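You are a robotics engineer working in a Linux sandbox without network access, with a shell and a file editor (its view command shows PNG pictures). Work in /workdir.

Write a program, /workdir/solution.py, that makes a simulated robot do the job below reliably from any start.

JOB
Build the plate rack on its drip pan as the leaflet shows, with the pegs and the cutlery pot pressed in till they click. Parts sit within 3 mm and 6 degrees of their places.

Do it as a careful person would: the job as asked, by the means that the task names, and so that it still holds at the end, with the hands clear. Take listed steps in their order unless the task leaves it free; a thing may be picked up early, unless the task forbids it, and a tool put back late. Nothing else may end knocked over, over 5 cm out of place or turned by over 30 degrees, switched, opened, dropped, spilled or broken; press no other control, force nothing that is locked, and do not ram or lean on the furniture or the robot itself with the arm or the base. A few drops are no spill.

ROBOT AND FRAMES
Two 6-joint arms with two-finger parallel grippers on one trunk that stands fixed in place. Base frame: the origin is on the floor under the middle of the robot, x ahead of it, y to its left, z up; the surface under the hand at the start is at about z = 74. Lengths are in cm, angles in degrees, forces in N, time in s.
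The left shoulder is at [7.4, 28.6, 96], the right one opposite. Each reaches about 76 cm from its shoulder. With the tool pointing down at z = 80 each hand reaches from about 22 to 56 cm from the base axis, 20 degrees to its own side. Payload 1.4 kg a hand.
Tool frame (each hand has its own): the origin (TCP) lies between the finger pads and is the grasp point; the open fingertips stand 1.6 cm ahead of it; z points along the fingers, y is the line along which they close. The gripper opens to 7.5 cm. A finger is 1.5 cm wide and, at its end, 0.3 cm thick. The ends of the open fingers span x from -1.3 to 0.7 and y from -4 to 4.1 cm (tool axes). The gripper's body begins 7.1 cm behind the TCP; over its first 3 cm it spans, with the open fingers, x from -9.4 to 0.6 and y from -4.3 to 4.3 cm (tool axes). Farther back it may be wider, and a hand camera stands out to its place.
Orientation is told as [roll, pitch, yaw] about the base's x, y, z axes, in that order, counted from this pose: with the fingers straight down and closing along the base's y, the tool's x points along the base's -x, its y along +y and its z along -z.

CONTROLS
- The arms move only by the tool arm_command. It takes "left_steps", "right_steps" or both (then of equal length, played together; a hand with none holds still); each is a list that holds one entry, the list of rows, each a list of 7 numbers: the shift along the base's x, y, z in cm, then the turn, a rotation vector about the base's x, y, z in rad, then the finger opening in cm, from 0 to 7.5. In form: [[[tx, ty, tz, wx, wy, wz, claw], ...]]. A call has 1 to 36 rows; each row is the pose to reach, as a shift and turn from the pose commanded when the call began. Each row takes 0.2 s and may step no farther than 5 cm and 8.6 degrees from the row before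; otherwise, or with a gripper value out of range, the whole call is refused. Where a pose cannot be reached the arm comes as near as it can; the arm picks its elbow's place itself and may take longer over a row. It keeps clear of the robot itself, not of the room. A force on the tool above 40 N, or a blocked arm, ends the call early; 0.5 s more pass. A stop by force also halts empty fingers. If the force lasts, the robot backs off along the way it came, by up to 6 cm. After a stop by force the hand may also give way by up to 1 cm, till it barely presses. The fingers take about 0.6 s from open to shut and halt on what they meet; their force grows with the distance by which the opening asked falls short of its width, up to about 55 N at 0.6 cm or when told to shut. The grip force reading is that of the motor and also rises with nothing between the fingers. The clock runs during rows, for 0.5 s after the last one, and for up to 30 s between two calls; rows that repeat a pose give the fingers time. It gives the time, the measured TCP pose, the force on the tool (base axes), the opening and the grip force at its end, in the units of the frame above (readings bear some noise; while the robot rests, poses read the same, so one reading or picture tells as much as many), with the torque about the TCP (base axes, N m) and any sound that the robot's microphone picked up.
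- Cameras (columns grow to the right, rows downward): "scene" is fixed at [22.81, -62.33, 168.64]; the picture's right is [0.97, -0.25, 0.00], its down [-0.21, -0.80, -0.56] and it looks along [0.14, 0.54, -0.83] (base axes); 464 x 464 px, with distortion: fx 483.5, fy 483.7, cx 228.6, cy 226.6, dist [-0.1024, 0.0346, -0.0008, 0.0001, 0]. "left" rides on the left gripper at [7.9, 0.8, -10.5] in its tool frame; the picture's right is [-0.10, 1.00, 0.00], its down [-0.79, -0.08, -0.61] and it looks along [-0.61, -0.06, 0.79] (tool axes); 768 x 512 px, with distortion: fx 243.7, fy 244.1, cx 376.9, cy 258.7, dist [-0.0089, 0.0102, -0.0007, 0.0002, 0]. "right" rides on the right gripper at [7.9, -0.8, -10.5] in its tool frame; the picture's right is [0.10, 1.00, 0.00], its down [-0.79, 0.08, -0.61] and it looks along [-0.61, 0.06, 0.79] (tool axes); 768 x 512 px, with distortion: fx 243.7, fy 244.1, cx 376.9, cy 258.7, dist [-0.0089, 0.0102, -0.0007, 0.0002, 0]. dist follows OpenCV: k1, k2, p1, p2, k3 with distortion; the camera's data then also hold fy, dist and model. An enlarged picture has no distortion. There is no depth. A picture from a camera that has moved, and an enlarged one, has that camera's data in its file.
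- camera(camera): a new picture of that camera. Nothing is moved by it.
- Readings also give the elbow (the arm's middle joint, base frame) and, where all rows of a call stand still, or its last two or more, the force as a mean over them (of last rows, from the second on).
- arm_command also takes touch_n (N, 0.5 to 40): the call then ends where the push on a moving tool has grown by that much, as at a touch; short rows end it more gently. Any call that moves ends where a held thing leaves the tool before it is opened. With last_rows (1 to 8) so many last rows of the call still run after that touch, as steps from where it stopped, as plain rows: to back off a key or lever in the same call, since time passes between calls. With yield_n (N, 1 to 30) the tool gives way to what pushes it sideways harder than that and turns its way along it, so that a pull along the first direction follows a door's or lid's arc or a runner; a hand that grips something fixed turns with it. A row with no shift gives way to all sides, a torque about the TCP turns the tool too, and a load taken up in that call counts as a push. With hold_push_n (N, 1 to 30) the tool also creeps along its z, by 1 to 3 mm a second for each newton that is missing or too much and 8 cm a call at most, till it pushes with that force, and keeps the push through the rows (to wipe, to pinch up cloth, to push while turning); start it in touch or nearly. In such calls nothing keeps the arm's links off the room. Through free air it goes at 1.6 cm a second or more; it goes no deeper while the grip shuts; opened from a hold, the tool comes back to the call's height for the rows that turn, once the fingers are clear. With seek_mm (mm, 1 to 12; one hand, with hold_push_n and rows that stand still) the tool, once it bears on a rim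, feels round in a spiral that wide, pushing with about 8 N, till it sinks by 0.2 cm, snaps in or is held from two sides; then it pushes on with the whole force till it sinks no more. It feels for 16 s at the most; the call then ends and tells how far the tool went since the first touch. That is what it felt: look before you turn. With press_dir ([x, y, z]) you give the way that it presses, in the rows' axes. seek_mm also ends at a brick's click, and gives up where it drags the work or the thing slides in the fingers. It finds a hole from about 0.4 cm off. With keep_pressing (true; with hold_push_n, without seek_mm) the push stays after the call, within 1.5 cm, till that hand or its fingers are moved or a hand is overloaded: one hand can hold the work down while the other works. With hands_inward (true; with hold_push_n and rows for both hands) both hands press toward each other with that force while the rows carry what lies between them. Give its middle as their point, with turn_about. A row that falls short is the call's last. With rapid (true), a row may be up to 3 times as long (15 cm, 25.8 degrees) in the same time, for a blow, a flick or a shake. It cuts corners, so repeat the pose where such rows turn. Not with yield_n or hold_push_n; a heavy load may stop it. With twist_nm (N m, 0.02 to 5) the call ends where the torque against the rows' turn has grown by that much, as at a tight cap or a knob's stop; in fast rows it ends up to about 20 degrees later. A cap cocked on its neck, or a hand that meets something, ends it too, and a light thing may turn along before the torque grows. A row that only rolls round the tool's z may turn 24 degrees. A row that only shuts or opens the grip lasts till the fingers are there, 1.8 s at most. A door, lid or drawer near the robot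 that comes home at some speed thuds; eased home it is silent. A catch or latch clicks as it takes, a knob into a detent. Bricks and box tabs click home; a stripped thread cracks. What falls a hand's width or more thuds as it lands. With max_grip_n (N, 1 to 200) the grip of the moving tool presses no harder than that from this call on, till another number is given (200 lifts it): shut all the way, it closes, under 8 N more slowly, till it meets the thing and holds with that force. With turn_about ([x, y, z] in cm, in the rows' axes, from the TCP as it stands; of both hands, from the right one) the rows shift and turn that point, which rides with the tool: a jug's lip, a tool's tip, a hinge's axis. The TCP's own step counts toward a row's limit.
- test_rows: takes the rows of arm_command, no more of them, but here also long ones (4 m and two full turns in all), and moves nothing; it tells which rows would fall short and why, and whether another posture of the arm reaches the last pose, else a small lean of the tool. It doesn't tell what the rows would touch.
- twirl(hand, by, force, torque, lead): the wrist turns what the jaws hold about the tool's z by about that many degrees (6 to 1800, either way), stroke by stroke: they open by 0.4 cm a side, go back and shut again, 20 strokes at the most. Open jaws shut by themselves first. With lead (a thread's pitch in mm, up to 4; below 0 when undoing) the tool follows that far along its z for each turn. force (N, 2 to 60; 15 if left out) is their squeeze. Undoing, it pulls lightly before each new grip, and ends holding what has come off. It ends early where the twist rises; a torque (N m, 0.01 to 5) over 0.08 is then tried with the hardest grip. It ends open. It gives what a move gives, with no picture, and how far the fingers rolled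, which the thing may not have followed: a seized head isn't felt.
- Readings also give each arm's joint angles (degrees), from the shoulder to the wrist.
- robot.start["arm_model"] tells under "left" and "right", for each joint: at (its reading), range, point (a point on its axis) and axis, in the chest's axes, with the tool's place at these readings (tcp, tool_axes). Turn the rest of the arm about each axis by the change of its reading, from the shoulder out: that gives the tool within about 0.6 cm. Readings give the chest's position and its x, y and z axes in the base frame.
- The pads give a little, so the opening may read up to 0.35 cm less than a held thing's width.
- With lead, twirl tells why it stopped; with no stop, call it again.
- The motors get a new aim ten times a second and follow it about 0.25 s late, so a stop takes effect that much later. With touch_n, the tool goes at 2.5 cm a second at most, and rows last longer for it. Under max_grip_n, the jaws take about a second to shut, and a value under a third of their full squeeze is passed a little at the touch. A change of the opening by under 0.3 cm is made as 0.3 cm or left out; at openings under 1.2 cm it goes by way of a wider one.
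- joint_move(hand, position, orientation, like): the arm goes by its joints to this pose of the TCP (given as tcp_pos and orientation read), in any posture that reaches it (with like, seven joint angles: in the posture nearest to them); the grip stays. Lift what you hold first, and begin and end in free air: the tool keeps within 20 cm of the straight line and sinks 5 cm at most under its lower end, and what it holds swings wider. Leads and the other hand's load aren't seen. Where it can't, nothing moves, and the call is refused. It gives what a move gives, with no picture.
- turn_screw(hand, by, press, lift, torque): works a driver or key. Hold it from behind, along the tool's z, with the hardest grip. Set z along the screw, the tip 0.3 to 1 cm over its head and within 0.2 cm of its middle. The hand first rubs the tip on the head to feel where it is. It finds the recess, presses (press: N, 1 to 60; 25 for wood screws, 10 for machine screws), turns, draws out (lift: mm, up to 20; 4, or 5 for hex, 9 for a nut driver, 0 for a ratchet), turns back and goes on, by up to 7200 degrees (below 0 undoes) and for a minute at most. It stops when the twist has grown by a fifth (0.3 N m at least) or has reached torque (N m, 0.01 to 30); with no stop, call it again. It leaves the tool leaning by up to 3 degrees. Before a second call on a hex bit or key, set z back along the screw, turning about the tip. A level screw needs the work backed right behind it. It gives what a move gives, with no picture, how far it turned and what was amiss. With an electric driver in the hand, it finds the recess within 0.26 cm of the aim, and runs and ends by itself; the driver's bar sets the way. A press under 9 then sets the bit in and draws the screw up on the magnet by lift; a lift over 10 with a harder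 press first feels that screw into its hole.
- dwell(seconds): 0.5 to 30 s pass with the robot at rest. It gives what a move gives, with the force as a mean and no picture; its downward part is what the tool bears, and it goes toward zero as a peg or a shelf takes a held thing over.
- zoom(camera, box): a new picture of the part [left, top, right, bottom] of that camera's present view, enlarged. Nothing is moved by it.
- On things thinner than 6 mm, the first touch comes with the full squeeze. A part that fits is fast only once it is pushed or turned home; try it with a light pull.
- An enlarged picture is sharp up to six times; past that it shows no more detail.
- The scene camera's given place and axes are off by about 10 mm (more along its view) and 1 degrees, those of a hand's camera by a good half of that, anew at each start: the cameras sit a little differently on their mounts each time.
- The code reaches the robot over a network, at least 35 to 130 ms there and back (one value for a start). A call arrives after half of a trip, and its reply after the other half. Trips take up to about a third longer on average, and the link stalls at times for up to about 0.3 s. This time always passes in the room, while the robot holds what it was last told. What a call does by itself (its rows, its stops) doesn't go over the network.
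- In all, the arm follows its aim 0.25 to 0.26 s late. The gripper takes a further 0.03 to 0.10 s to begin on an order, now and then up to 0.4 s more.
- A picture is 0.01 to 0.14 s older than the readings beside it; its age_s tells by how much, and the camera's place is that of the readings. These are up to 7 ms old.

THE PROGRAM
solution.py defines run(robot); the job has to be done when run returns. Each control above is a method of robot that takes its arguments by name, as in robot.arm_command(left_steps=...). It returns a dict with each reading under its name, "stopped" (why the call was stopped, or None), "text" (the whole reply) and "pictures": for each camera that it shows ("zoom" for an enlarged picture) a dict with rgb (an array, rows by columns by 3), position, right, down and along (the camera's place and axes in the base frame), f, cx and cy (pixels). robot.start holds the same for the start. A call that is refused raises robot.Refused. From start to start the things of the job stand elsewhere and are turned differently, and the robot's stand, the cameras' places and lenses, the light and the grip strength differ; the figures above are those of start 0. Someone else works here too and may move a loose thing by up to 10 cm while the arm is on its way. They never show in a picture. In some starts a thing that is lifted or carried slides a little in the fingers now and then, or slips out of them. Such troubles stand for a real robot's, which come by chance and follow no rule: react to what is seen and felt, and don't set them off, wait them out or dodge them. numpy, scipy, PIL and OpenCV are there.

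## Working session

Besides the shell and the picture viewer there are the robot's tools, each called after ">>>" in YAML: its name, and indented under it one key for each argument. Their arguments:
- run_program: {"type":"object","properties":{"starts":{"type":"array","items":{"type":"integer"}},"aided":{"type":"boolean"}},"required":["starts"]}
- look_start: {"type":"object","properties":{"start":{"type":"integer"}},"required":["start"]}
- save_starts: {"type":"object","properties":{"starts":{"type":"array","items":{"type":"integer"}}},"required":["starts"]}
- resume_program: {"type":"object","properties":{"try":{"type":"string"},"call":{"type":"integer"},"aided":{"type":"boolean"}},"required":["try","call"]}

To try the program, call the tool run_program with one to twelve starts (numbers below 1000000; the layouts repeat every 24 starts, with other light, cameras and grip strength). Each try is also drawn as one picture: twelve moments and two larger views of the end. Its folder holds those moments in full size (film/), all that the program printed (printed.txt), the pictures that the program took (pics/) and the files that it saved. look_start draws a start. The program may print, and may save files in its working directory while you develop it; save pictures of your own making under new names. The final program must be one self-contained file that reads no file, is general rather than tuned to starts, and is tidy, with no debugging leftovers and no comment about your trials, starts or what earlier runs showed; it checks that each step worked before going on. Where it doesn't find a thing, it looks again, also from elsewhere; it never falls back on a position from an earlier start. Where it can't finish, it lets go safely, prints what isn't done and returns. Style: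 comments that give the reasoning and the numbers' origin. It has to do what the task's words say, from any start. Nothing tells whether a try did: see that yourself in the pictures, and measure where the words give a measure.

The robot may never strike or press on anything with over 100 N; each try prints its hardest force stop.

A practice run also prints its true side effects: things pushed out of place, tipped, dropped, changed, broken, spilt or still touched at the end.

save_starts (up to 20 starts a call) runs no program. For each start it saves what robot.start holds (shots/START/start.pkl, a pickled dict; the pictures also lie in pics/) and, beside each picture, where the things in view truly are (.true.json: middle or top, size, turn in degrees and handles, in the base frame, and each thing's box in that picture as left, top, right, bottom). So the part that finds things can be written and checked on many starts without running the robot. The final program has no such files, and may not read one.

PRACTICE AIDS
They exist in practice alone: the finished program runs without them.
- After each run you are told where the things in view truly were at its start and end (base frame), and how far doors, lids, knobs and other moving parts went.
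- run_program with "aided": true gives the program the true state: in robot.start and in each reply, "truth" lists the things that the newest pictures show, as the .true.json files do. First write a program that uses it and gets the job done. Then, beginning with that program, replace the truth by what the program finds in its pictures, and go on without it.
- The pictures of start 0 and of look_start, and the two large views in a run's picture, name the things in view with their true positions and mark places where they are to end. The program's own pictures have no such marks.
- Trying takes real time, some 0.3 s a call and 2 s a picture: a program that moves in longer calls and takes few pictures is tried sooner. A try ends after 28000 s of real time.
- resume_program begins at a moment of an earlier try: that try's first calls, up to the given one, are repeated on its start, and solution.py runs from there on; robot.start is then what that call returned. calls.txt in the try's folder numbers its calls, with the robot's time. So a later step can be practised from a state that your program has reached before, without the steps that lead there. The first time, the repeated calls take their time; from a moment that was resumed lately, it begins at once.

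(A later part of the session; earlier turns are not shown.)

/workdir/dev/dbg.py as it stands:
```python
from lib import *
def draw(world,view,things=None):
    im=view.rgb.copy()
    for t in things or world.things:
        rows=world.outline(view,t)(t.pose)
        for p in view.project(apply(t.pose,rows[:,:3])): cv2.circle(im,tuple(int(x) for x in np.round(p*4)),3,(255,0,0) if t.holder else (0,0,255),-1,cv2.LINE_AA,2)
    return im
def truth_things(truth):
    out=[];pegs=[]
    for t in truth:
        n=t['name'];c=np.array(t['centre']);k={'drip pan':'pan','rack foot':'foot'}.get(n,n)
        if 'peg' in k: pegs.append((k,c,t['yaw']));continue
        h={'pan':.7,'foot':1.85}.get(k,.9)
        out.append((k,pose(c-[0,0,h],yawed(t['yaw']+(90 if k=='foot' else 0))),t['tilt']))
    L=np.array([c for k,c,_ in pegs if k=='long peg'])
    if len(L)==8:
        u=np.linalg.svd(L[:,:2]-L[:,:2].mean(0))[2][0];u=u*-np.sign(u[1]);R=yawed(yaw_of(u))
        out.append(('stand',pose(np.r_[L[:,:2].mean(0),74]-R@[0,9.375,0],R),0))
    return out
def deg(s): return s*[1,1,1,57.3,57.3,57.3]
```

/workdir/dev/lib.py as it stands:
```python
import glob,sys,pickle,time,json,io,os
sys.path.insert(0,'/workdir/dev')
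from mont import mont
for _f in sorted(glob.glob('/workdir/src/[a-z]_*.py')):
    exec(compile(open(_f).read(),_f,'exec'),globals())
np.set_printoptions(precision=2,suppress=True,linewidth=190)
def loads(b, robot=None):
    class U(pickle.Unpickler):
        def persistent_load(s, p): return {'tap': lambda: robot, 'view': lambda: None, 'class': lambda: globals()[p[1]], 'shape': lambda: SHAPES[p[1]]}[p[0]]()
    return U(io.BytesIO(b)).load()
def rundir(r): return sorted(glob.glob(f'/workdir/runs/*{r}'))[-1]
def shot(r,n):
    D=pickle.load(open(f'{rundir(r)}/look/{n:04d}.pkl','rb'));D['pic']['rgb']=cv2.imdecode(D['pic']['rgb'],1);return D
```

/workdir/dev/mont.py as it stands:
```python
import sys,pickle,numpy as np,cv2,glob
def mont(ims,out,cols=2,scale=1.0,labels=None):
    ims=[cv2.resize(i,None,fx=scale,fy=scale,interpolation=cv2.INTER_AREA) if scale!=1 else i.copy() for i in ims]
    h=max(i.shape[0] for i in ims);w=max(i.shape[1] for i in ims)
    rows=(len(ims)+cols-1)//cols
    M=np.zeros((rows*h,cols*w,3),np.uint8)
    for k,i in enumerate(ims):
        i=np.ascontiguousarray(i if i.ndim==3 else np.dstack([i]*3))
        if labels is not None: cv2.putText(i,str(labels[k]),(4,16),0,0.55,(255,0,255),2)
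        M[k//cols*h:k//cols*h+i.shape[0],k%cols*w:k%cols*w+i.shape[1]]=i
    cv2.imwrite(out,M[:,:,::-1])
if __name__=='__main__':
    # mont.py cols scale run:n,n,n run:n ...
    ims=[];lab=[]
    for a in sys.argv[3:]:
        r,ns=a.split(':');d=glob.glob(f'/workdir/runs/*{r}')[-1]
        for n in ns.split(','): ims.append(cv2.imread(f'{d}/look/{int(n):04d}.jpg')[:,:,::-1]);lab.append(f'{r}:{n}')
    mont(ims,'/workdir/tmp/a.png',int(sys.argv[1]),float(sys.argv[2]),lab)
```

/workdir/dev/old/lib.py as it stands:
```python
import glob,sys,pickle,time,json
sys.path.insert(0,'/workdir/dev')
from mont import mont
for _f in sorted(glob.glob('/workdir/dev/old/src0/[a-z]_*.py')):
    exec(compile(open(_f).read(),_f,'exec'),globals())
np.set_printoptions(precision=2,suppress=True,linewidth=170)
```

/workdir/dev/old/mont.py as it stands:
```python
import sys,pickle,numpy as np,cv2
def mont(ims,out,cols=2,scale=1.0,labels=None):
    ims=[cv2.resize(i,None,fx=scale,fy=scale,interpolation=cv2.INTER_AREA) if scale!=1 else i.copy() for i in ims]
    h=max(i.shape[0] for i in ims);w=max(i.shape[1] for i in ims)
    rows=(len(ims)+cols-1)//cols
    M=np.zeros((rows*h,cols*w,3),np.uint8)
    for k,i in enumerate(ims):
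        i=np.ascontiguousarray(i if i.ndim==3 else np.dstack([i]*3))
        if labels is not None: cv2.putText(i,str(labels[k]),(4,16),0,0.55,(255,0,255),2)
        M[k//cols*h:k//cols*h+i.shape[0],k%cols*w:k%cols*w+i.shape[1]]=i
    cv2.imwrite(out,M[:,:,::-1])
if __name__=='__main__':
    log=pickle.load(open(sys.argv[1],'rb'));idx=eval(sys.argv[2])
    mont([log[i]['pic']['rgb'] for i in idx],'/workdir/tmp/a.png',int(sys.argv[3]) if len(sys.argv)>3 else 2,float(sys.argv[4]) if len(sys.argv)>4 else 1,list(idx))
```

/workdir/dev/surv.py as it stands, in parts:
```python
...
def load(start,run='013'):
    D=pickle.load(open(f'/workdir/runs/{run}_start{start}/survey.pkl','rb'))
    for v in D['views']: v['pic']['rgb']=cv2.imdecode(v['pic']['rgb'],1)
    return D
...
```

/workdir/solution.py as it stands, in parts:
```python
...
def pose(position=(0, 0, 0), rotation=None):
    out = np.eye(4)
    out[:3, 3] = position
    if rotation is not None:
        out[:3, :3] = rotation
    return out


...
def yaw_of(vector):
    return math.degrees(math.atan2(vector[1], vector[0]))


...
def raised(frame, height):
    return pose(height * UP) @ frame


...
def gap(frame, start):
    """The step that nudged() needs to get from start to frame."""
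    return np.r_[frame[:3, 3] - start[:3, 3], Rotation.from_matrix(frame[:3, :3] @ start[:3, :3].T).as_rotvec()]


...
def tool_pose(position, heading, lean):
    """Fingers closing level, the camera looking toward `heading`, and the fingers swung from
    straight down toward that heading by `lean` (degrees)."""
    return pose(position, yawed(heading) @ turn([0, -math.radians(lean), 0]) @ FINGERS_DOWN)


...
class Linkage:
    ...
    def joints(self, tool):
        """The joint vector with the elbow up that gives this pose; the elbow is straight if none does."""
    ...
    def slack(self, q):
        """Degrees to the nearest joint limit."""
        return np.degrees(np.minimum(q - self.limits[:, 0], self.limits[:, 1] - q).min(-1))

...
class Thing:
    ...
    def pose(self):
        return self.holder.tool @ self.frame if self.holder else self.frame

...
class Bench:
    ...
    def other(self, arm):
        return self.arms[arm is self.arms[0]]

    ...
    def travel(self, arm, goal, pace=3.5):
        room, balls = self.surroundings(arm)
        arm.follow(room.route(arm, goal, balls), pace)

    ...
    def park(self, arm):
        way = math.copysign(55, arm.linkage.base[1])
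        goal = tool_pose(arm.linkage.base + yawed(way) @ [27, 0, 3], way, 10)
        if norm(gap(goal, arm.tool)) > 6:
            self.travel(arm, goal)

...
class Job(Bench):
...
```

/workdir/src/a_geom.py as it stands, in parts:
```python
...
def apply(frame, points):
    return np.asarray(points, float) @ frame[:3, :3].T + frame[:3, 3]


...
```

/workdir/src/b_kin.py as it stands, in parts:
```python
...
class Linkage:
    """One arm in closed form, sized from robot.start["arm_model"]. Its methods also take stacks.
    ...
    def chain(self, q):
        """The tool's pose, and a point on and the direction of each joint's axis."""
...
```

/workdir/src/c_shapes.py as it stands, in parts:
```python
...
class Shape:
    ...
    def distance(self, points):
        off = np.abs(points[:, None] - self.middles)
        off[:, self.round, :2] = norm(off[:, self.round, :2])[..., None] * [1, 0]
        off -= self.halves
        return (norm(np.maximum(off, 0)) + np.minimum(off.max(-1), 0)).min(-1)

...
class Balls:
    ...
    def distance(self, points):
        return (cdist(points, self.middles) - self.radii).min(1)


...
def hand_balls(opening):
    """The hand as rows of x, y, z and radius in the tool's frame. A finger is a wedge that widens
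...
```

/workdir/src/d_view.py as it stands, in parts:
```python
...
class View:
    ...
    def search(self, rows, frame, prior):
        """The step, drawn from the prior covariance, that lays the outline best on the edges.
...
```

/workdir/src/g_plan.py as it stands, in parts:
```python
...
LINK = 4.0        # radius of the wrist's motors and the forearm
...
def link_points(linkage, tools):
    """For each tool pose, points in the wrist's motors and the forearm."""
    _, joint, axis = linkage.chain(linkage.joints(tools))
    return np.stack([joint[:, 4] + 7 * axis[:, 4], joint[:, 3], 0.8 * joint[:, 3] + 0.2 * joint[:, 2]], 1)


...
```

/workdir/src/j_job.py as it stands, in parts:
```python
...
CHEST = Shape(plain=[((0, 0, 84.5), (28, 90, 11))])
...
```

```bash
cd /workdir && grep -h "find \|lose\|recover" runs/016_start5/log.txt | cut -c1-150 | head -40; python dev/resurvey.py 016_start7 | cut -c1-200 | grep -A12 "^plain rail True" | tail -22; grep "find foot" runs/016_start7/log.txt
```

```text
  find pan True [36.1  6.  74. ]z[0. 0. 1.] yaw 90 cpu 7
  find stand True [ 34.4 -25.3  74. ]z[0. 0. 1.] yaw -90 cpu 12
  find green rail True [33.  49.1 74.6]z[-0.01 -0.2   0.98] yaw -1 cpu 7
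  find plain rail True [32.9 43.1 74.8]z[ 0. -0.  1.] yaw -1 cpu 7
  find plain rail True [32.8 37.5 74.7]z[-0.    0.01  1.  ] yaw -1 cpu 7
  find foot True [18.6  9.9 73.9]z[-0. -0.  1.] yaw 72 cpu 6
  find foot True [28.7 32.3 74.3]z[-0.   -0.02  1.  ] yaw -1 cpu 6
  find pot True [ 23.2 -32.   77.7]z[ 0.05 -1.   -0.  ] yaw 130 cpu 2
[71] t119 recover the foot did not show where expected
[71] t119 lose foot
  find foot True [18.7  9.9 74. ]z[-0.01  0.01  1.  ] yaw 72 cpu 5
[118] t194 recover the foot did not show where expected
[118] t194 lose foot
  find foot True [18.6  9.8 74. ]z[ 0.02 -0.01  1.  ] yaw 72 cpu 5
[164] t267 recover the foot did not show where expected
[164] t267 lose foot
  find foot True [18.7  9.8 73.9]z[-0.01  0.    1.  ] yaw 72 cpu 5
[216] t348 recover the foot did not show where expected
[216] t348 lose foot
  find foot True [18.7  9.7 74. ]z[-0.    0.01  1.  ] yaw 72 cpu 4
[263] t421 recover the foot did not show where expected
[263] t421 lose foot
  find foot True [18.7  9.8 74. ]z[ 0.02 -0.01  1.  ] yaw 72 cpu 4
[309] t493 recover the foot did not show where expected
[309] t493 lose foot
  find foot True [18.7  9.8 73.9]z[ 0. -0.  1.] yaw 72 cpu 5
[361] t574 recover None
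plain rail True [56.45 37.1  74.58] 2l+66/71:0.07 4l+71/77:0.18 8l+70/62:0.18 14l+62/47:0.15 20l+70/67:0.20 24r-28/6:0.49 26r+58/58:0.69
    cand 0.65 [50.68 44.18 74.69] 0 12l+71/63:0.32 16l+66/59:0.19 18l+74/64:0.08 10l+72/65:0.07
    cand 0.65 [50.69 44.13 74.69] 0 18l+74/63:0.45 16l+66/59:0.15 12l+71/62:0.12 10l+72/66:0.07
    cand 0.49 [45.82 44.04 74.7 ] 0 18l+68/44:0.68 16l+66/48:0.04 14l+47/38:0.14 12l+52/41:0.10
    cand 0.49 [45.71 44.09 74.74] 0 12l+53/43:0.24 16l+66/49:0.16 18l+67/44:0.03 14l+48/40:0.13
plain rail True [50.68 44.14 74.68] 2l+80/53:0.07 4l+75/80:0.22 8l+76/61:0.07 14l+64/50:0.13 20l+69/48:0.15 24r-77/65:1.66
    cand 0.54 [47.98 57.37 73.7 ] 160 18l+66/50:0.71 16l+70/57:0.06 20l+65/47:0.26 12l+60/43:0.19
    cand 0.54 [48.   57.33 73.68] 160 12l+60/42:1.14 16l+70/55:0.15 18l+67/49:0.01 20l+65/46:0.18
    cand 0.35 [50.19 24.68 73.71] 6 4l+48/40:1.15 10l-38/30:0.29 16l-33/29:0.15 12l-38/31:0.18
foot True [47.96 57.39 73.67] 10l+61/45:0.22 14l+62/51:0.11
    cand 0.35 [50.65 24.72 73.7 ] 6 4l+44/42:1.11 10l-40/30:0.57 16l-34/30:0.49 12l-39/32:0.46
foot False [27.74 -2.43 74.4 ] 
    cand 0.53 [ 41.48 -23.17  78.1 ] 43 30r+64/40:1.53 24r+64/50:0.23 32r+67/56:0.07 22r+66/49:0.19
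    cand 0.53 [ 41.66 -23.23  77.94] 62 30r+50/54:1.94 24r+60/51:1.06 32r+66/57:0.14 22r+65/49:0.22
    cand 0.34 [ 47.44 -17.02  78.13] 44 30r+36/18:1.34 24r+37/25:0.40 32r+47/38:0.32 22r+48/39:0.34
    cand 0.25 [ 47.86 -16.66  77.7 ] 57 30r+34/26:0.44 24r+39/21:0.46 32r-32/14:0.61 22r+36/18:0.32
    cand 0.32 [ 43.85 -19.78  78.63] -169 30r+34/28:3.00 24r+33/42:0.26 32r-32/42:0.32 22r+35/30:0.52
pot True [ 41.54 -23.22  77.93] 4l+56/33:0.42 6l+63/71:0.57 12l+62/76:0.52 28r+66/56:0.16 34r+67/67:0.07 36r+56/43:0.08 40r+58/50:0.29
  find foot True [47.9 57.4 73.7]z[-0.02 -0.04  1.  ] yaw 160 cpu 6
  find foot False [46.6 23.8 74.4]z[0. 0. 1.]  cpu 6
  find foot False [ 22.  -21.7  74.4]z[0. 0. 1.]  cpu 4
  find foot True [43.2 24.1 74.4]z[ 0.05 -0.44  0.9 ] yaw 6 cpu 4
```

View /workdir/tmp/a.png

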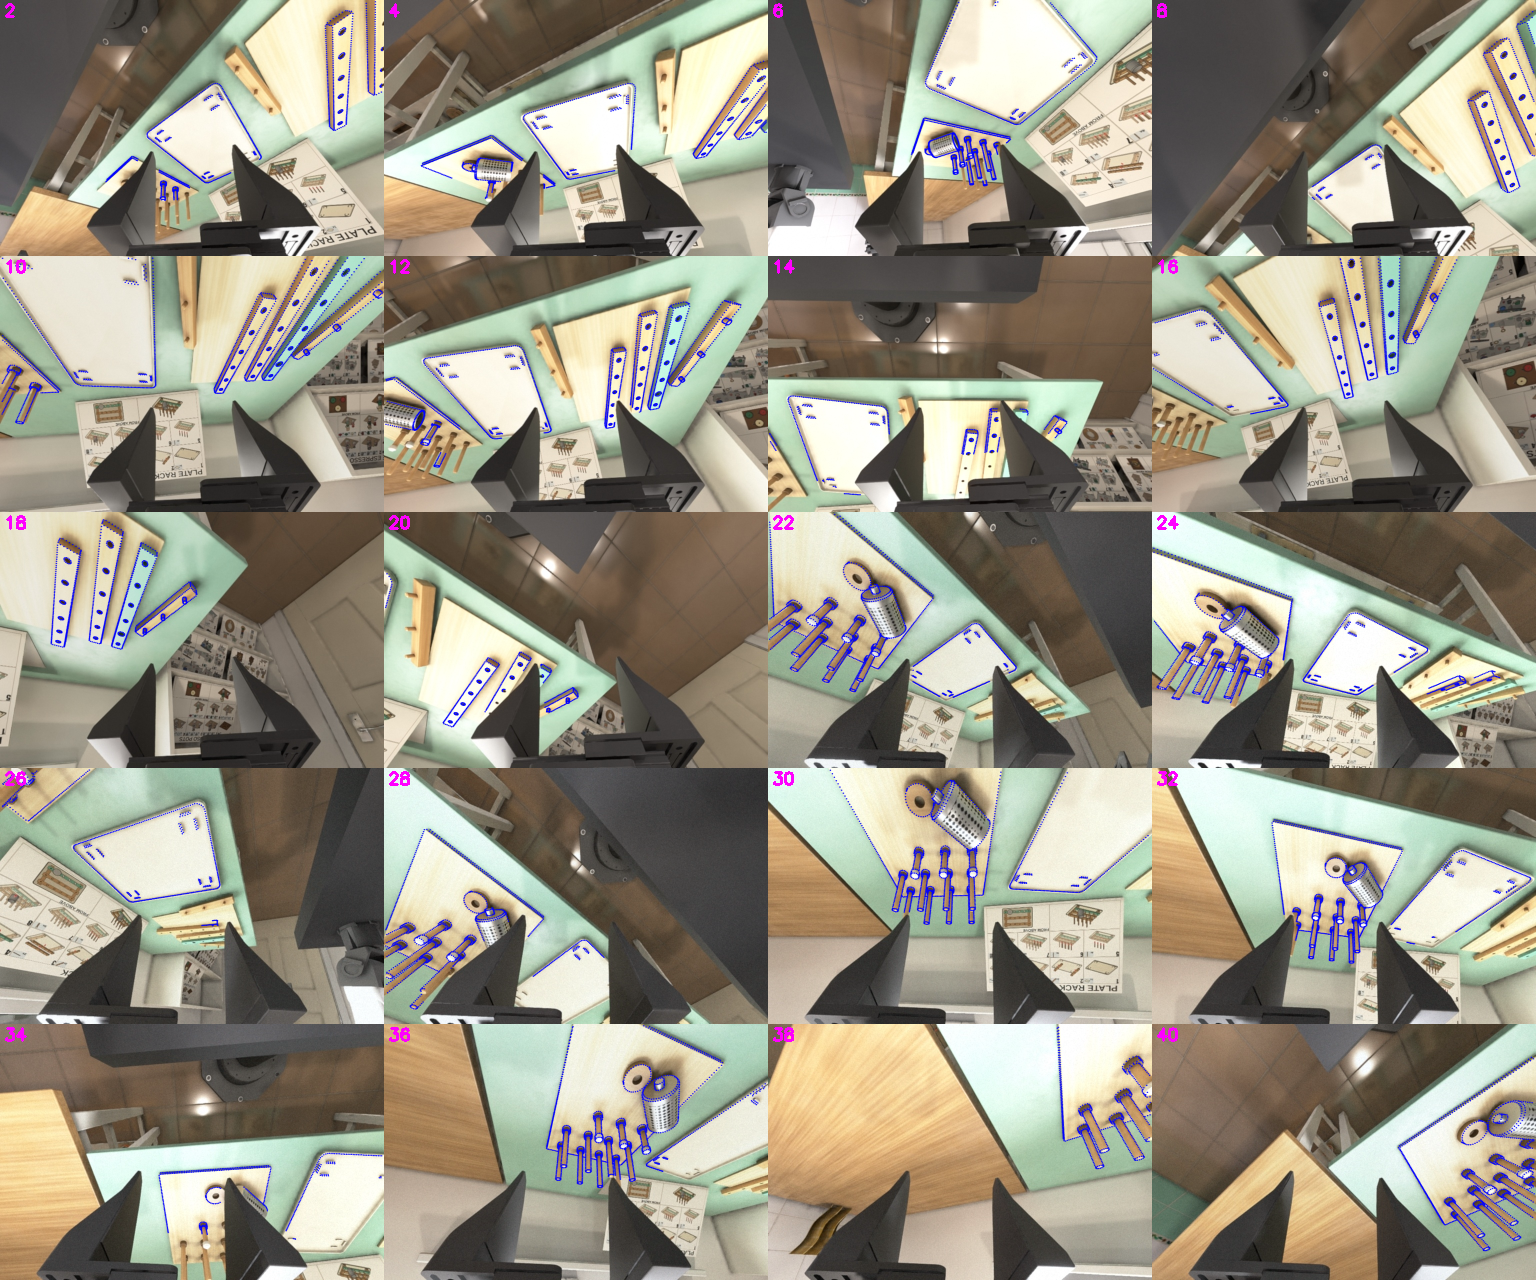

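```bash
cd /workdir && dev/lg 016_start5 58 72; python dev/mont.py 2 1.0 016_start5:64,68,58,61
```

```text
  [58] look l pa+68/81:0.13 pl+85/78:0.06 fo*+73/69:0.01
   lower -> True [[0.05, 0.02, -0.06], [0.05, 0.02, -0.03]] tilt 0.1 F [-4.3  1.6 17.4] 
  [61] look l pa+69/80:0.07 st+67/65:0.07 pl+86/76:0.07 pl+86/87:0.02 fo+76/69:0.04
   accept -> None [[0.06, -0.01, -0.02], [0.06, 0.02, -0.02]] tilt 0.0 F  
   fit -> None [[0.06, -0.01, -0.02], [0.06, 0.02, -0.02]] tilt 0.0 F  
[61] t102 fetch right foot
[61] t102 choose right foot
   choose -> (right foot [6.  0.  2.2]z[ 0.17  0.   -0.98])  
[61] t102 pick right foot [6.  0.  2.2]z[ 0.17  0.   -0.98]
  [63] STOP/SOUND None ["right hand out of reach, approached as far as the arm can: row 28 (row 28: the arm would meet the robot's body; short by 1.0 cm and 1.0 degrees)"]
  [64] look r RK+69/77:0.27 pa+78/80:0.07 fo+69/50:0.08 fo+72/69:0.06
  [65] steer [ 0.95 -0.73  0.22] -> [ 0.37 -0.25  0.11] F [ 0.5 -0.2 -0.1] play -0.14
  [66] steer [ 0.37 -0.25  0.11] -> [ 0.18 -0.1   0.06] F [-0.9 -4.   0.6] play -0.14
  [67] STOP/SOUND None ["right hand out of reach, approached as far as the arm can: row 3 (row 3: the arm would meet the robot's body; short by 1.8 cm and 0.0 degrees)"]
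  [68] look r RK+69/78:0.07 pa+79/82:0.03 fo+69/54:0.03 fo+73/71:0.03
  [69] STOP/SOUND None ["right hand out of reach, approached as far as the arm can: row 1 (row 1: the arm would meet the robot's body; short by 0.4 cm and 0.0 degrees)"]
  [69] steer [ 0.02 -1.06  5.23] -> [-0.13 -1.    5.25] F [-0.1 -1.3  2. ] play -0.14
  [70] STOP/SOUND None ["right hand out of reach, approached as far as the arm can: row 1 (row 1: the arm would meet the robot's body; short by 0.4 cm and 0.0 degrees)"]
  [70] steer [-0.13 -1.    5.25] -> [-0.12 -1.    5.25] F [-0.3 -2.   1.5] play -0.14
[71] t119 recover the foot did not show where expected
[71] t119 lose foot
```

View /workdir/tmp/a.png

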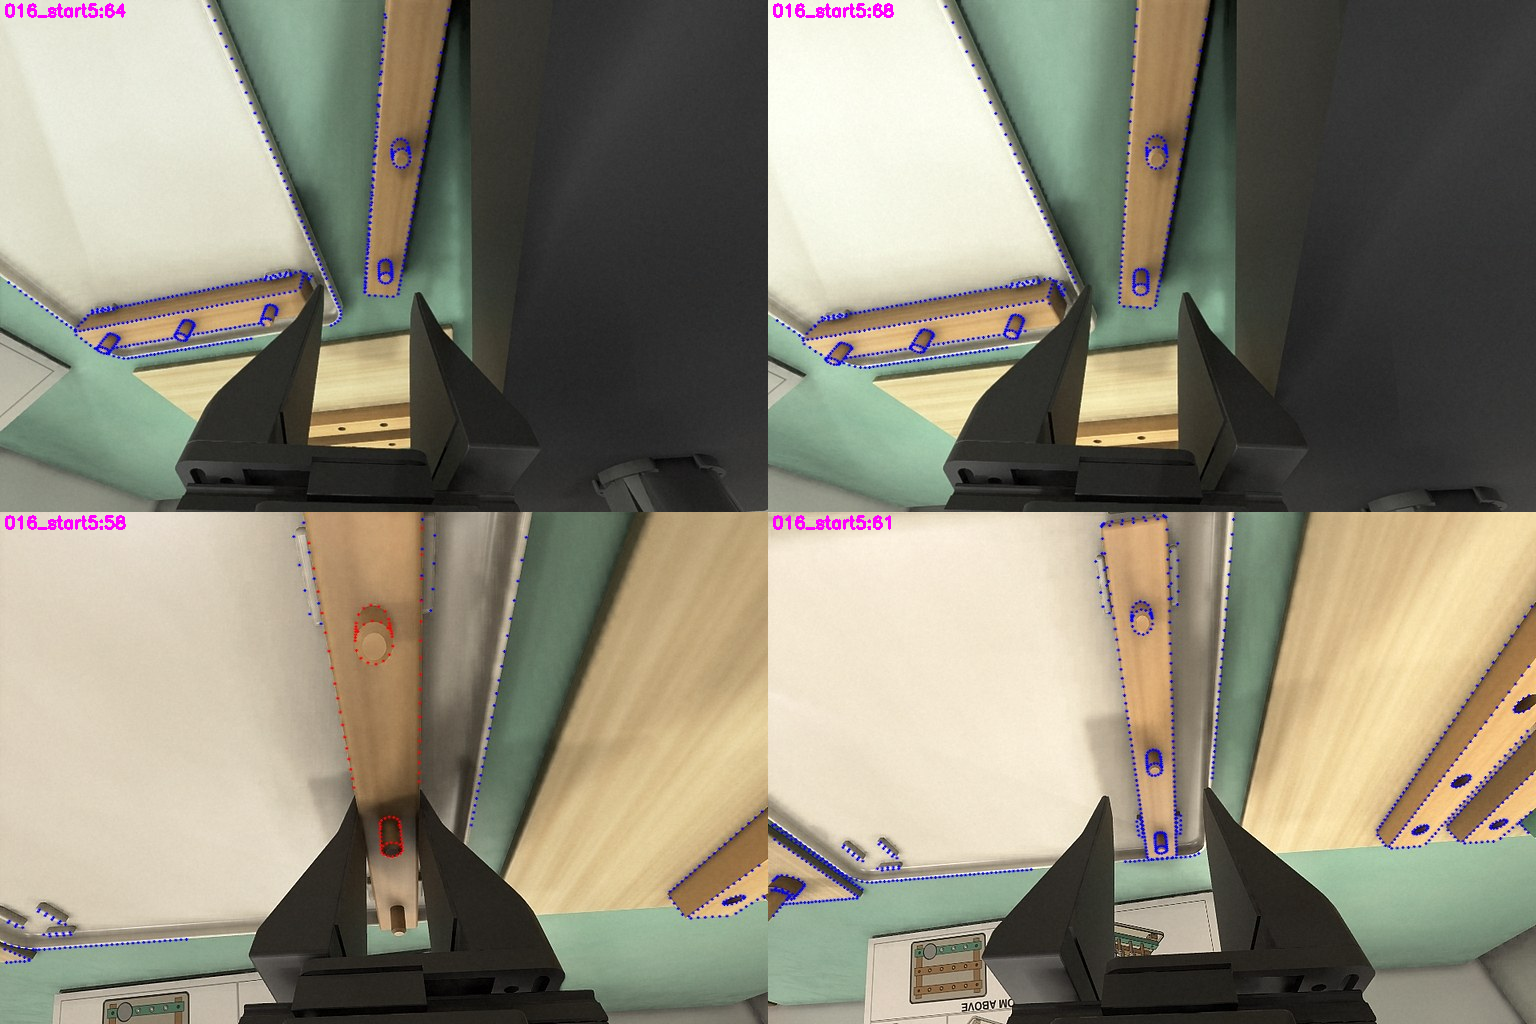

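```bash
cd /workdir && cat src/[a-z]_*.py > solution.py && cat >> solution.py <<'EOF'
import pickle,time
def run(robot):
    job=Job(robot);out=[];rng=np.random.default_rng(1);t0=time.time()
    for arm in job.arms:
        s=-math.copysign(1,arm.linkage.base[1])
        job.park(job.other(arm));job.travel(arm,tool_pose([32,-8*s,97],35*s,15))
        n=0
        while n<110 and time.time()-t0<400:
            y,z=s*rng.uniform(-45,22),rng.choice([76.3,76.3,78,82,88,95])
            az=yaw_of(np.array([22,y])-arm.linkage.base[:2]);T=tool_pose([29.5,y,z],az+rng.uniform(-100,100),rng.uniform(-25,45))
            path=np.array([pose((-.5*k,0,0))@T for k in range(34)])
            sl=arm.linkage.slack(arm.linkage.joints(path))
            if sl[:14].min()<3: continue
            rows=[[*map(float,gap(p,arm.aim)),4.0] for p in [raised(T,6),*path]]
            try: r=robot.test_rows(**{arm.side+'_steps':[rows]})
            except robot.Refused as e: print('refused',e);n+=1;continue
            n+=1;out.append((arm.side,path,sl,r['text']))
            if n<3: print(r['text'][:700])
    pickle.dump((out,{k:v for k,v in robot.start.items() if k!='pictures'}),open('probe.pkl','wb'))
EOF
```

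```text
(no output)
```

>>> run_program:
  starts: [5]
  aided: true

```text
start 5: the program ran to its end; ended at 30 s after 223 calls; force stops 0; side effects: none; picture: runs/020_start5/film.png
truly, at the start (base frame, cm): drip pan middle [36.5, 6.0, 74.7], turned -90.0 degrees; rack foot middle [19.0, 9.9, 75.8], turned 162.0 degrees; rack foot middle [29.1, 32.3, 76.6], turned -91.0 degrees; plain rail middle [33.2, 37.6, 75.7], turned -1.0 degrees; plain rail middle [33.3, 43.2, 75.7], turned -1.0 degrees; green rail middle [33.4, 48.8, 75.7], turned -1.0 degrees; long peg middle [47.3, -16.4, 80.7], turned -90.0 degrees; long peg middle [47.3, -22.4, 80.7], turned -90.0 degrees; long peg middle [47.3, -28.4, 80.7], turned -90.0 degrees; long peg middle [47.4, -34.4, 80.7], turned -90.0 degrees; long peg middle [41.1, -16.4, 80.7], turned -90.0 degrees; long peg middle [41.1, -22.4, 80.7], turned -90.0 degrees; long peg middle [41.1, -28.4, 80.7], turned -90.0 degrees; long peg middle [41.2, -34.4, 80.7], turned -90.0 degrees; short peg middle [34.8, -16.5, 78.7], turned -90.0 degrees; short peg middle [34.8, -22.5, 78.7], turned -90.0 degrees
truly, at the end (base frame, cm): drip pan middle [36.5, 6.0, 74.7], turned -90.0 degrees; rack foot middle [19.0, 9.9, 75.8], turned 162.0 degrees; rack foot middle [29.1, 32.3, 76.6], turned -91.0 degrees; plain rail middle [33.2, 37.6, 75.7], turned -1.0 degrees; plain rail middle [33.3, 43.2, 75.7], turned -1.0 degrees; green rail middle [33.4, 48.8, 75.7], turned -1.0 degrees; long peg middle [47.3, -16.4, 80.7], turned -90.0 degrees; long peg middle [47.3, -22.4, 80.7], turned -90.0 degrees; long peg middle [47.3, -28.4, 80.7], turned -90.0 degrees; long peg middle [47.4, -34.4, 80.7], turned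 -90.0 degrees; long peg middle [41.1, -16.4, 80.7], turned -90.0 degrees; long peg middle [41.1, -22.4, 80.7], turned -90.0 degrees; long peg middle [41.1, -28.4, 80.7], turned -90.0 degrees; long peg middle [41.2, -34.4, 80.7], turned -90.0 degrees; short peg middle [34.8, -16.5, 78.7], turned -90.0 degrees; short peg middle [34.8, -22.5, 78.7], turned -90.0 degrees
every row is in reach
left hand would fall short: row 19, 20, 21, 22, 23, 24, 25, 26, 27, 28, 29, 30, 31, 32, 33, 34, 35 (row 19: the arm would meet the robot's body; short by 0.7 cm and 0.0 degrees; no clear posture reaches the last pose from here; it does with the tool turned by [-2.0, 28.0, -12.0] degrees about the base axes)
right hand would fall short: row 5, 6, 7, 8, 9, 10, 11, 12, 13, 14, 15, 16, 17, 18, 19, 20, 21, 22, 23, 24, 25, 26, 27, 28, 29, 30, 31, 32, 33, 34, 35 (row 5: the arm would meet the robot's body; short by 0.6 cm and 0.0 degrees; no clear posture reaches the last pose from here)
every row is in reach
```

```bash
cd /workdir && cat > tmp/e.py <<'EOF'
import sys,re;sys.path.insert(0,'/workdir/dev')
from dbg import *
out,start=pickle.load(open('runs/020_start5/probe.pkl','rb'))
L={s:Linkage(start['arm_model'][s],np.array(start['chest position'])) for s in ('left','right')}
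R=[]
for s,path,sl,text in out:
    m=re.search(r'\(row (\d+): ([^;]*); short by ([\d.]+) cm and ([\d.]+)',text)
    if not m or 'body' not in m[2] or int(m[1])<3: continue
    k=int(m[1])-2;T=pose((float(m[3]),0,0))@path[k];B=hand_balls(4.0);P=apply(T,B[:,:3]);d=CHEST.distance(P)-B[:,3];j=d.argmin()
    q=L[s].joints(T);_,pts,ax=L[s].chain(q);lk=link_points(L[s],T[None])[0]
    R.append((d[j],s[0],T[:3,3],B[j],(CHEST.distance(lk)-LINK),np.degrees(q[4:]),T[:3,2],T[:3,0],T,q))
R.sort(key=lambda r:-r[0])
for r in R: print('%.1f'%r[0],*r[1:8])
print(len(R),len(out),set(re.findall(r'row \d+: ([^;]*);',' '.join(o[3] for o in out))))
pickle.dump(R,open('tmp/R.pkl','wb'))
EOF
python tmp/e.py | cut -c1-170 | awk 'NR<=45 || NR%4==0'; python tmp/e.py | tail -1
```

```text
7.5 l [21.7  24.11 95.  ] [ 0.45 -2.15  1.4   0.2 ] [22.59 23.69 23.  ] [-11.63  18.52] [ 0.44 -0.32 -0.84] [-0.68  0.49 -0.54]
7.4 l [21.9  39.96 95.  ] [0.45 2.15 1.4  0.2 ] [22.94 24.19 23.9 ] [ 4.92 -8.86] [ 0.37  0.31 -0.87] [-0.67 -0.56 -0.49]
4.3 r [22.1  -3.15 78.  ] [-0.6   3.25 -5.8   1.25] [ 9.54 10.8  11.37] [ -4.28 -11.88] [-0.09 -0.33 -0.94] [-0.23 -0.91  0.34]
4.3 l [23.3  30.98 78.  ] [-8.4  -3.2  -8.    1.35] [12.32 10.82 13.05] [ 3.68 78.31] [ 0.    0.07 -1.  ] [0.05 1.   0.07]
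4.3 r [22.8  -4.58 78.  ] [-0.7   3.2  -8.    1.35] [ 9.77 11.1  13.18] [  2.38 -26.77] [ 0.01  0.09 -1.  ] [-0.07 -0.99 -0.09]
4.2 l [23.   24.69 76.3 ] [-8.4  -3.2  -8.    1.35] [11.48  9.7  12.2 ] [-2.9 64.1] [-0.   -0.06 -1.  ] [ 0.03  1.   -0.06]
4.2 r [ 23.7  -20.31  76.3 ] [-8.4   3.2  -6.    1.25] [14.85 12.2  13.56] [  34.61 -103.06] [-0.22  0.53 -0.82] [ 0.31 -0.75 -0.58]
4.2 r [ 24.8  -20.32  76.3 ] [-8.4   3.2  -6.    1.25] [14.08 11.71 13.45] [ 19.23 -90.51] [-0.13  0.3  -0.94] [ 0.39 -0.86 -0.33]
4.2 r [23.7  12.76 76.3 ] [-8.4   3.2  -6.    1.25] [11.76  9.91 11.14] [ 25.58 -43.82] [-0.21  0.53 -0.82] [ 0.3  -0.77 -0.57]
4.2 r [23.5 10.1 76.3] [-8.4   3.2  -8.    1.35] [ 7.96  9.76 10.33] [ -0.03 -26.38] [ 0. -0. -1.] [ 0.09 -1.    0.  ]
4.2 l [23.1  25.81 76.3 ] [  8.5   0.  -11.3   2.4] [11.68 10.11 12.47] [ 20.09 -97.11] [ 0.07  0.34 -0.94] [-0.2  -0.92 -0.35]
4.2 l [23.5  34.91 76.3 ] [-8.4   3.2  -8.    1.35] [11.9   9.93 12.34] [  4.34 -71.12] [-0.01  0.08 -1.  ] [ 0.1  -0.99 -0.08]
4.1 l [25.5  -3.23 78.  ] [-8.4  -3.2  -8.    1.35] [ 8.33 10.61 11.5 ] [ 6.53 40.81] [ 0.05  0.16 -0.99] [0.3  0.94 0.17]
4.1 l [25.1   3.44 76.3 ] [-8.4  -3.2  -8.    1.35] [ 9.96 10.4  12.14] [-2.26 49.86] [-0.02 -0.05 -1.  ] [ 0.32  0.94 -0.05]
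4.1 l [23.1  -0.66 78.  ] [-0.7  -3.2  -8.    1.35] [10.13  9.71 12.35] [-8.15 18.25] [ 0.08 -0.41 -0.91] [-0.17  0.89 -0.42]
4.1 r [ 22.8  -27.21  76.3 ] [-8.4   3.2  -8.    1.35] [ 9.92  8.3  10.39] [-18.19 -49.59] [ 0.01 -0.4  -0.92] [ 0.01 -0.92  0.4 ]
4.0 l [22.5  -1.32 82.  ] [-3.2  -3.2  -8.    1.35] [12.57 10.85 13.67] [-23.1   29.22] [-0.02 -0.66 -0.75] [ 0.02  0.75 -0.66]
4.0 r [25.4 10.  76.3] [-8.4   3.2  -6.    1.25] [12.2  12.01 12.65] [ 18.2  -64.77] [-0.21  0.27 -0.94] [ 0.58 -0.74 -0.34]
4.0 l [23.3   7.34 78.  ] [  8.5   0.  -11.3   2.4] [10.66  8.68 11.86] [-14.25  25.64] [ 0.11 -0.49 -0.86] [-0.19  0.84 -0.51]
4.0 r [ 23.1  -34.89  78.  ] [  8.5   0.  -11.3   2.4] [12.7  10.59 13.06] [-18.5  64.4] [ 0.08 -0.34 -0.94] [-0.21  0.91 -0.35]
4.0 r [ 22.7  -30.42  76.3 ] [  8.5   0.  -11.3   2.4] [12.53  9.91 12.32] [-7.42 68.26] [ 0.03 -0.14 -0.99] [-0.23  0.96 -0.14]
3.9 r [ 16.6  -30.33  95.  ] [0.45 2.15 1.4  0.2 ] [21.79 25.69 25.07] [ 0.57 -5.27] [ 0.11  0.01 -0.99] [-0.99 -0.08 -0.11]
3.9 l [23.   16.35 76.3 ] [-8.4  -3.2  -6.    1.25] [15.13 12.11 13.35] [-42.03 101.49] [-0.3  -0.61 -0.74] [ 0.32  0.66 -0.68]
3.9 l [20.4 28.7 82. ] [ 0.45 -2.15  1.4   0.2 ] [14.78 15.46 16.3 ] [ 9.48 27.51] [-0.2   0.27 -0.94] [-0.56  0.75  0.34]
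3.9 l [24.8  16.78 78.  ] [-8.4  -3.2  -6.    1.25] [14.18 12.89 14.54] [-19.29  86.41] [-0.16 -0.29 -0.94] [ 0.45  0.83 -0.33]
3.9 r [ 26.8 -20.8  78. ] [-8.4   3.2  -8.    1.35] [ 8.58  8.42 10.75] [-22.44 -63.05] [ 0.18 -0.38 -0.91] [ 0.38 -0.82  0.42]
3.9 r [22.4   2.69 82.  ] [-0.7   3.2  -8.    1.35] [12.49 12.31 14.78] [ 16.07 -27.01] [-0.    0.54 -0.84] [ 0.   -0.84 -0.54]
3.8 r [ 17.5  -29.72  95.  ] [0.45 2.15 1.4  0.2 ] [20.73 25.26 24.45] [ 22.34 -65.15] [ 0.23  0.34 -0.91] [-0.52 -0.75 -0.41]
3.8 r [26.6  -6.11 82.  ] [-8.4   3.2  -8.    1.35] [10.4  13.74 15.33] [ -8.33 -58.24] [ 0.08 -0.15 -0.99] [ 0.48 -0.86  0.17]
3.8 l [22.5   8.94 82.  ] [-0.7  -3.2  -8.    1.35] [13.09 12.56 15.11] [-19.41  37.27] [ 0.03 -0.5  -0.86] [-0.05  0.86 -0.5 ]
3.7 l [22.8  42.85 76.3 ] [-8.4   3.2  -8.    1.35] [12.33  9.35 11.91] [ 28.91 -72.5 ] [-0.09  0.49 -0.87] [ 0.15 -0.85 -0.5 ]
3.7 l [22.9  41.54 78.  ] [-8.4   3.2  -6.    1.25] [13.2  10.99 13.19] [ 31.46 -79.53] [-0.1   0.52 -0.85] [ 0.17 -0.83 -0.53]
3.7 r [ 17.4  -44.35  95.  ] [ 0.45 -2.15  1.4   0.2 ] [21.17 22.76 22.26] [-24.45  32.58] [ 0.15 -0.63 -0.76] [-0.18  0.74 -0.65]
3.7 r [ 22.1  -30.78  76.3 ] [  8.5   0.  -11.3   2.4] [12.94 10.61 12.42] [ 8.19 47.56] [-0.06  0.18 -0.98] [-0.32  0.93  0.19]
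3.7 l [23.   18.09 82.  ] [-0.7  -3.2  -8.    1.35] [13.51 12.03 14.49] [-27.77  50.55] [ 0.12 -0.55 -0.83] [-0.18  0.81 -0.56]
3.6 l [23.4   8.74 78.  ] [-8.4  -3.2  -6.    1.25] [13.11 11.4  13.51] [-27.2   65.27] [-0.17 -0.46 -0.87] [ 0.3   0.82 -0.49]
3.6 r [27.   12.86 78.  ] [-8.4   3.2  -6.    1.25] [10.42 12.34 12.5 ] [  5.1  -74.61] [-0.07  0.06 -1.  ] [ 0.78 -0.62 -0.09]
3.6 r [ 21.6  -30.65  76.3 ] [  8.5   0.  -11.3   2.4] [13.44 11.18 12.47] [12.89 38.88] [-0.13  0.32 -0.94] [-0.36  0.87  0.34]
3.6 l [28.6   3.31 78.  ] [-8.4  -3.2  -8.    1.35] [ 7.31  9.04 10.91] [16.19 70.9 ] [ 0.21  0.21 -0.96] [0.68 0.67 0.29]
3.6 l [21.9  38.77 82.  ] [-0.7   3.2  -8.    1.35] [12.77 14.23 16.11] [ -0.88 -40.62] [-0.   -0.02 -1.  ] [-0.18 -0.98  0.02]
3.6 r [26.8  13.37 78.  ] [-8.4   3.2  -6.    1.25] [10.69 12.55 12.64] [  7.05 -76.32] [-0.1   0.08 -0.99] [ 0.8  -0.59 -0.13]
3.5 l [22.   33.04 82.  ] [-0.7  -3.2  -8.    1.35] [12.98 13.55 15.32] [ 6.45 76.67] [-0.    0.12 -0.99] [-0.03  0.99  0.12]
3.5 l [15.5 22.1 95. ] [ 0.45 -2.15  1.4   0.2 ] [17.34 23.34 22.93] [-44.72  91.65] [ 0.04 -0.7  -0.71] [-0.04  0.71 -0.7 ]
3.5 l [13.5   2.16 95.  ] [0.45 2.15 1.4  0.2 ] [16.03 23.64 24.59] [ 42.43 -92.53] [ 0.67  0.01 -0.74] [-0.74 -0.01 -0.68]
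3.5 l [22.7  43.56 78.  ] [-0.7   3.2  -8.    1.35] [12.93 11.11 12.03] [-14.89 -44.8 ] [ 0.09 -0.34 -0.94] [ 0.25 -0.9   0.35]
3.4 l [13.5  36.14 95.  ] [-0.4   2.15  1.4   0.2 ] [19.85 25.26 24.89] [ 0.58 27.73] [-0.02  0.   -1.  ] [-1.    0.03  0.02]
3.3 r [ 14.   -21.71  95.  ] [ 0.45 -2.15  1.4   0.2 ] [17.46 25.46 25.21] [-19.19 111.25] [ 0.2  -0.29 -0.94] [-0.52  0.78 -0.35]
3.0 l [21.4  19.79 88.  ] [  8.5   0.  -11.3   2.4] [17.06 18.34 19.49] [-6.02 15.49] [ 0.24 -0.27 -0.93] [-0.62  0.69 -0.37]
2.7 l [28.2  39.64 78.  ] [  8.5   0.  -11.3   2.4] [14.42  9.32 12.07] [ 14.33 -24.76] [ 0.36  0.38 -0.85] [-0.59 -0.62 -0.52]
2.6 l [17.8  38.03 82.  ] [0.45 2.15 1.4  0.2 ] [15.32 15.92 16.72] [ 4.71 17.41] [-0.26 -0.02 -0.96] [-0.96 -0.09  0.27]
2.4 r [ 22.5  -39.82  76.3 ] [  8.5   0.  -11.3   2.4] [12.1  10.26 12.57] [  8.99 -84.35] [ 0.08  0.13 -0.99] [-0.51 -0.84 -0.16]
2.2 r [ 25.7 -36.1  76.3] [  8.5   0.  -11.3   2.4] [15.2  11.15 13.07] [-6.75 30.62] [ 0.15 -0.17 -0.97] [-0.64  0.74 -0.23]
1.9 l [29.3 -6.9 76.3] [  8.5   0.  -11.3   2.4] [15.   13.56 13.87] [ 11.48 -42.31] [ 0.28 -0.07 -0.96] [-0.93  0.24 -0.29]
1.6 r [ 27.2  -11.35  76.3 ] [  8.5   0.  -11.3   2.4] [15.8  13.41 14.5 ] [-10.94  69.3 ] [ 0.17 -0.1  -0.98] [-0.85  0.49 -0.2 ]
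1.5 r [28.6  -7.71 82.  ] [  8.5   0.  -11.3   2.4] [13.62 10.64 13.57] [-4.59  5.64] [ 0.49  0.4  -0.77] [-0.6  -0.49 -0.63]
1.3 l [21.7  17.58 82.  ] [-8.4  -3.2  -6.    1.25] [14.21 15.59 16.86] [-26.77 106.47] [-0.31 -0.34 -0.89] [ 0.6   0.65 -0.47]
1.2 r [25.8  17.58 76.3 ] [  8.5   0.  -11.3   2.4] [9.14 8.64 9.86] [-8.58 16.64] [ 0.3   0.36 -0.88] [-0.57 -0.68 -0.47]
0.9 l [21.9  31.52 76.3 ] [  8.5   0.  -11.3   2.4] [13.25 10.56 12.63] [  0.12 -41.28] [ 0.  0. -1.] [-0.54 -0.84 -0.  ]
0.5 r [ 19.8  -34.13  82.  ] [  8.5   0.  -11.3   2.4] [14.3  14.4  15.95] [  1.59 -37.38] [ 0.04  0.02 -1.  ] [-0.87 -0.49 -0.05]
0.2 l [22.1   8.13 78.  ] [  8.5   0.  -11.3   2.4] [11.05 11.56 13.59] [-0.03  0.33] [ 0.05 -0.07 -1.  ] [-0.59  0.81 -0.08]
0.0 r [17.9  -8.64 82.  ] [  8.5   0.  -11.3   2.4] [10.17 13.61 15.98] [-4.71 60.55] [ 0.09 -0.01 -1.  ] [-0.99  0.1  -0.09]
-0.2 l [20.9  38.73 76.3 ] [  8.5   0.  -11.3   2.4] [13.03 11.23 12.89] [ -1.56 -13.23] [-0.08 -0.09 -0.99] [-0.66 -0.74  0.12]
-0.4 l [22.9  42.42 82.  ] [  2.    0.  -11.5   1.1] [ 7.2  10.26 13.85] [-43.57  76.11] [ 0.66 -0.24 -0.71] [-0.67  0.25 -0.7 ]
-1.1 r [ 19.4  -30.59  76.3 ] [  8.5   0.  -11.3   2.4] [15.   12.44 13.49] [ -6.42 -23.3 ] [-0.22 -0.16 -0.96] [-0.77 -0.58  0.27]
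-1.4 r [22.1  13.35 78.  ] [  8.5   0.  -11.3   2.4] [ 9.13 11.13 11.95] [-3.91 22.17] [ 0.12  0.13 -0.98] [-0.68 -0.71 -0.18]
-2.2 r [20.7   1.02 82.  ] [  8.5   0.  -11.3   2.4] [10.02 13.18 15.56] [-10.38  35.57] [ 0.26  0.14 -0.95] [-0.84 -0.46 -0.3 ]
-2.5 l [16.6  -3.67 76.3 ] [  8.5   0.  -11.3   2.4] [12.42 11.25 11.68] [-19.63 -64.65] [-0.36 -0.06 -0.93] [-0.92 -0.15  0.37]
-2.8 l [17.7  34.24 76.3 ] [  8.5   0.  -11.3   2.4] [14.63 12.42 13.42] [0.31 1.03] [-0.28 -0.09 -0.96] [-0.91 -0.3   0.29]
-3.4 l [20.3   4.42 76.3 ] [  8.5   0.  -11.3   2.4] [10.06 10.34 12.15] [  0.17 -25.3 ] [ 0.01 -0.   -1.  ] [-0.85  0.53 -0.01]
-3.8 r [21.7  19.05 82.  ] [  8.5   0.  -11.3   2.4] [ 9.24 12.47 13.56] [-15.82  36.69] [ 0.35  0.25 -0.9 ] [-0.74 -0.52 -0.43]
-4.8 r [ 21.3  -20.68  78.  ] [  8.5   0.  -11.3   2.4] [10.71 10.18 12.98] [-12.26  58.42] [ 0.22 -0.12 -0.97] [-0.85  0.46 -0.25]
150 220 {'joint 6 at its end (1 is at the shoulder)', "the arm can't take that pose from this posture", 'joint 4 at its end (1 is at the shoulder)', "the arm would meet the robot's body"}
```

```bash
cd /workdir && cat > tmp/e.py <<'EOF'
import sys,re;sys.path.insert(0,'/workdir/dev')
from dbg import *
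from scipy.optimize import least_squares
R=pickle.load(open('tmp/R.pkl','rb'))[2:]
T=np.array([r[8] for r in R])
B=hand_balls(4.0)[:-5];d=np.array([(CHEST.distance(apply(t,B[:,:3]))-B[:,3]).min() for t in T]);print(np.percentile(d,[0,5,25,50,75,95,100]))
def model(p,T):
    B=np.array([(p[0],y*p[1],p[2]) for y in (-1,1)]+[(p[3],y*p[4],p[5]) for y in (-1,1)]+[(p[6],y*p[7],p[8]) for y in (-1,1)])
    return np.array([CHEST.distance(apply(t,B)).min()-p[9] for t in T])
p=least_squares(lambda p:np.r_[model(p,T),.02*(p-p0)],p0:=np.array([0,2,1,-8.4,3.2,-7,-.7,3.2,-8,5.]),loss='soft_l1',f_scale=.3).x
print(p,np.percentile(model(p,T),[0,5,25,50,75,95,100]))
for q in ([0,1,0,-8,3,-7,0,3,-8,5.5],[0,0,0,-8.5,3.5,-7,-0,3,-8,5.2]):print(q,np.percentile(model(np.array(q),T),[0,5,25,50,75,95,100]))
m=model(p,T)
for k in np.argsort(-abs(m))[:12]: print(round(m[k],1),*R[k][1:3],*R[k][4:8])
EOF
python tmp/e.py | cut -c1-170
```

```text
[-1.48  1.42  3.07  3.77  4.17  9.68 11.86]
[  0.72   1.13   1.46  -8.73   5.1   -7.9    1.59   4.73 -12.22   3.51] [-4.58 -2.02 -0.47  0.04  0.49  3.82  6.19]
[0, 1, 0, -8, 3, -7, 0, 3, -8, 5.5] [-5.54 -2.55 -1.17 -0.27  0.26  5.2   7.1 ]
[0, 0, 0, -8.5, 3.5, -7, 0, 3, -8, 5.2] [-4.8  -2.09 -0.93 -0.11  0.43  5.5   7.4 ]
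6.2 l [27.1  28.69 76.3 ] [18.34 13.55 14.6 ] [ 0.45 -3.01] [ 0.15 -0.   -0.99] [-0.99  0.   -0.15]
6.0 l [29.5   4.46 76.3 ] [16.04 13.32 14.26] [ 10.11 -35.37] [ 0.29 -0.06 -0.96] [-0.94  0.19 -0.29]
5.7 l [29.3 -6.9 76.3] [15.   13.56 13.87] [ 11.48 -42.31] [ 0.28 -0.07 -0.96] [-0.93  0.24 -0.29]
4.6 r [ 27.7  -10.31  76.3 ] [16.26 13.74 14.71] [-10.55  63.51] [ 0.19 -0.08 -0.98] [-0.9   0.39 -0.2 ]
-4.6 l [14.4  35.35 88.  ] [14.72 18.35 19.01] [ 8.09 30.57] [-0.24  0.12 -0.96] [-0.86  0.43  0.27]
4.5 r [ 28.5  -28.92  76.3 ] [17.72 12.55 13.93] [-8.34 31.8 ] [ 0.23 -0.13 -0.96] [-0.84  0.48 -0.27]
4.4 l [28.9  38.27 78.  ] [17.12 12.48 14.15] [ 1.  -2.8] [ 0.31  0.13 -0.94] [-0.87 -0.36 -0.34]
-3.9 l [22.9  42.42 82.  ] [ 7.2  10.26 13.85] [-43.57  76.11] [ 0.66 -0.24 -0.71] [-0.67  0.25 -0.7 ]
3.9 r [29.4   5.27 82.  ] [12.81 13.85 15.37] [-28.05  55.55] [ 0.54  0.03 -0.84] [-0.84 -0.04 -0.54]
3.8 r [ 27.2  -11.35  76.3 ] [15.8  13.41 14.5 ] [-10.94  69.3 ] [ 0.17 -0.1  -0.98] [-0.85  0.49 -0.2 ]
3.8 r [ 29.4  -25.72  76.3 ] [15.98 10.86 12.8 ] [-18.31  45.22] [ 0.36 -0.23 -0.91] [-0.77  0.48 -0.42]
3.7 r [ 21.7  -25.87  88.  ] [16.03 16.74 17.39] [ 17.01 -27.48] [ 0.45  0.33 -0.83] [-0.67 -0.49 -0.55]
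```

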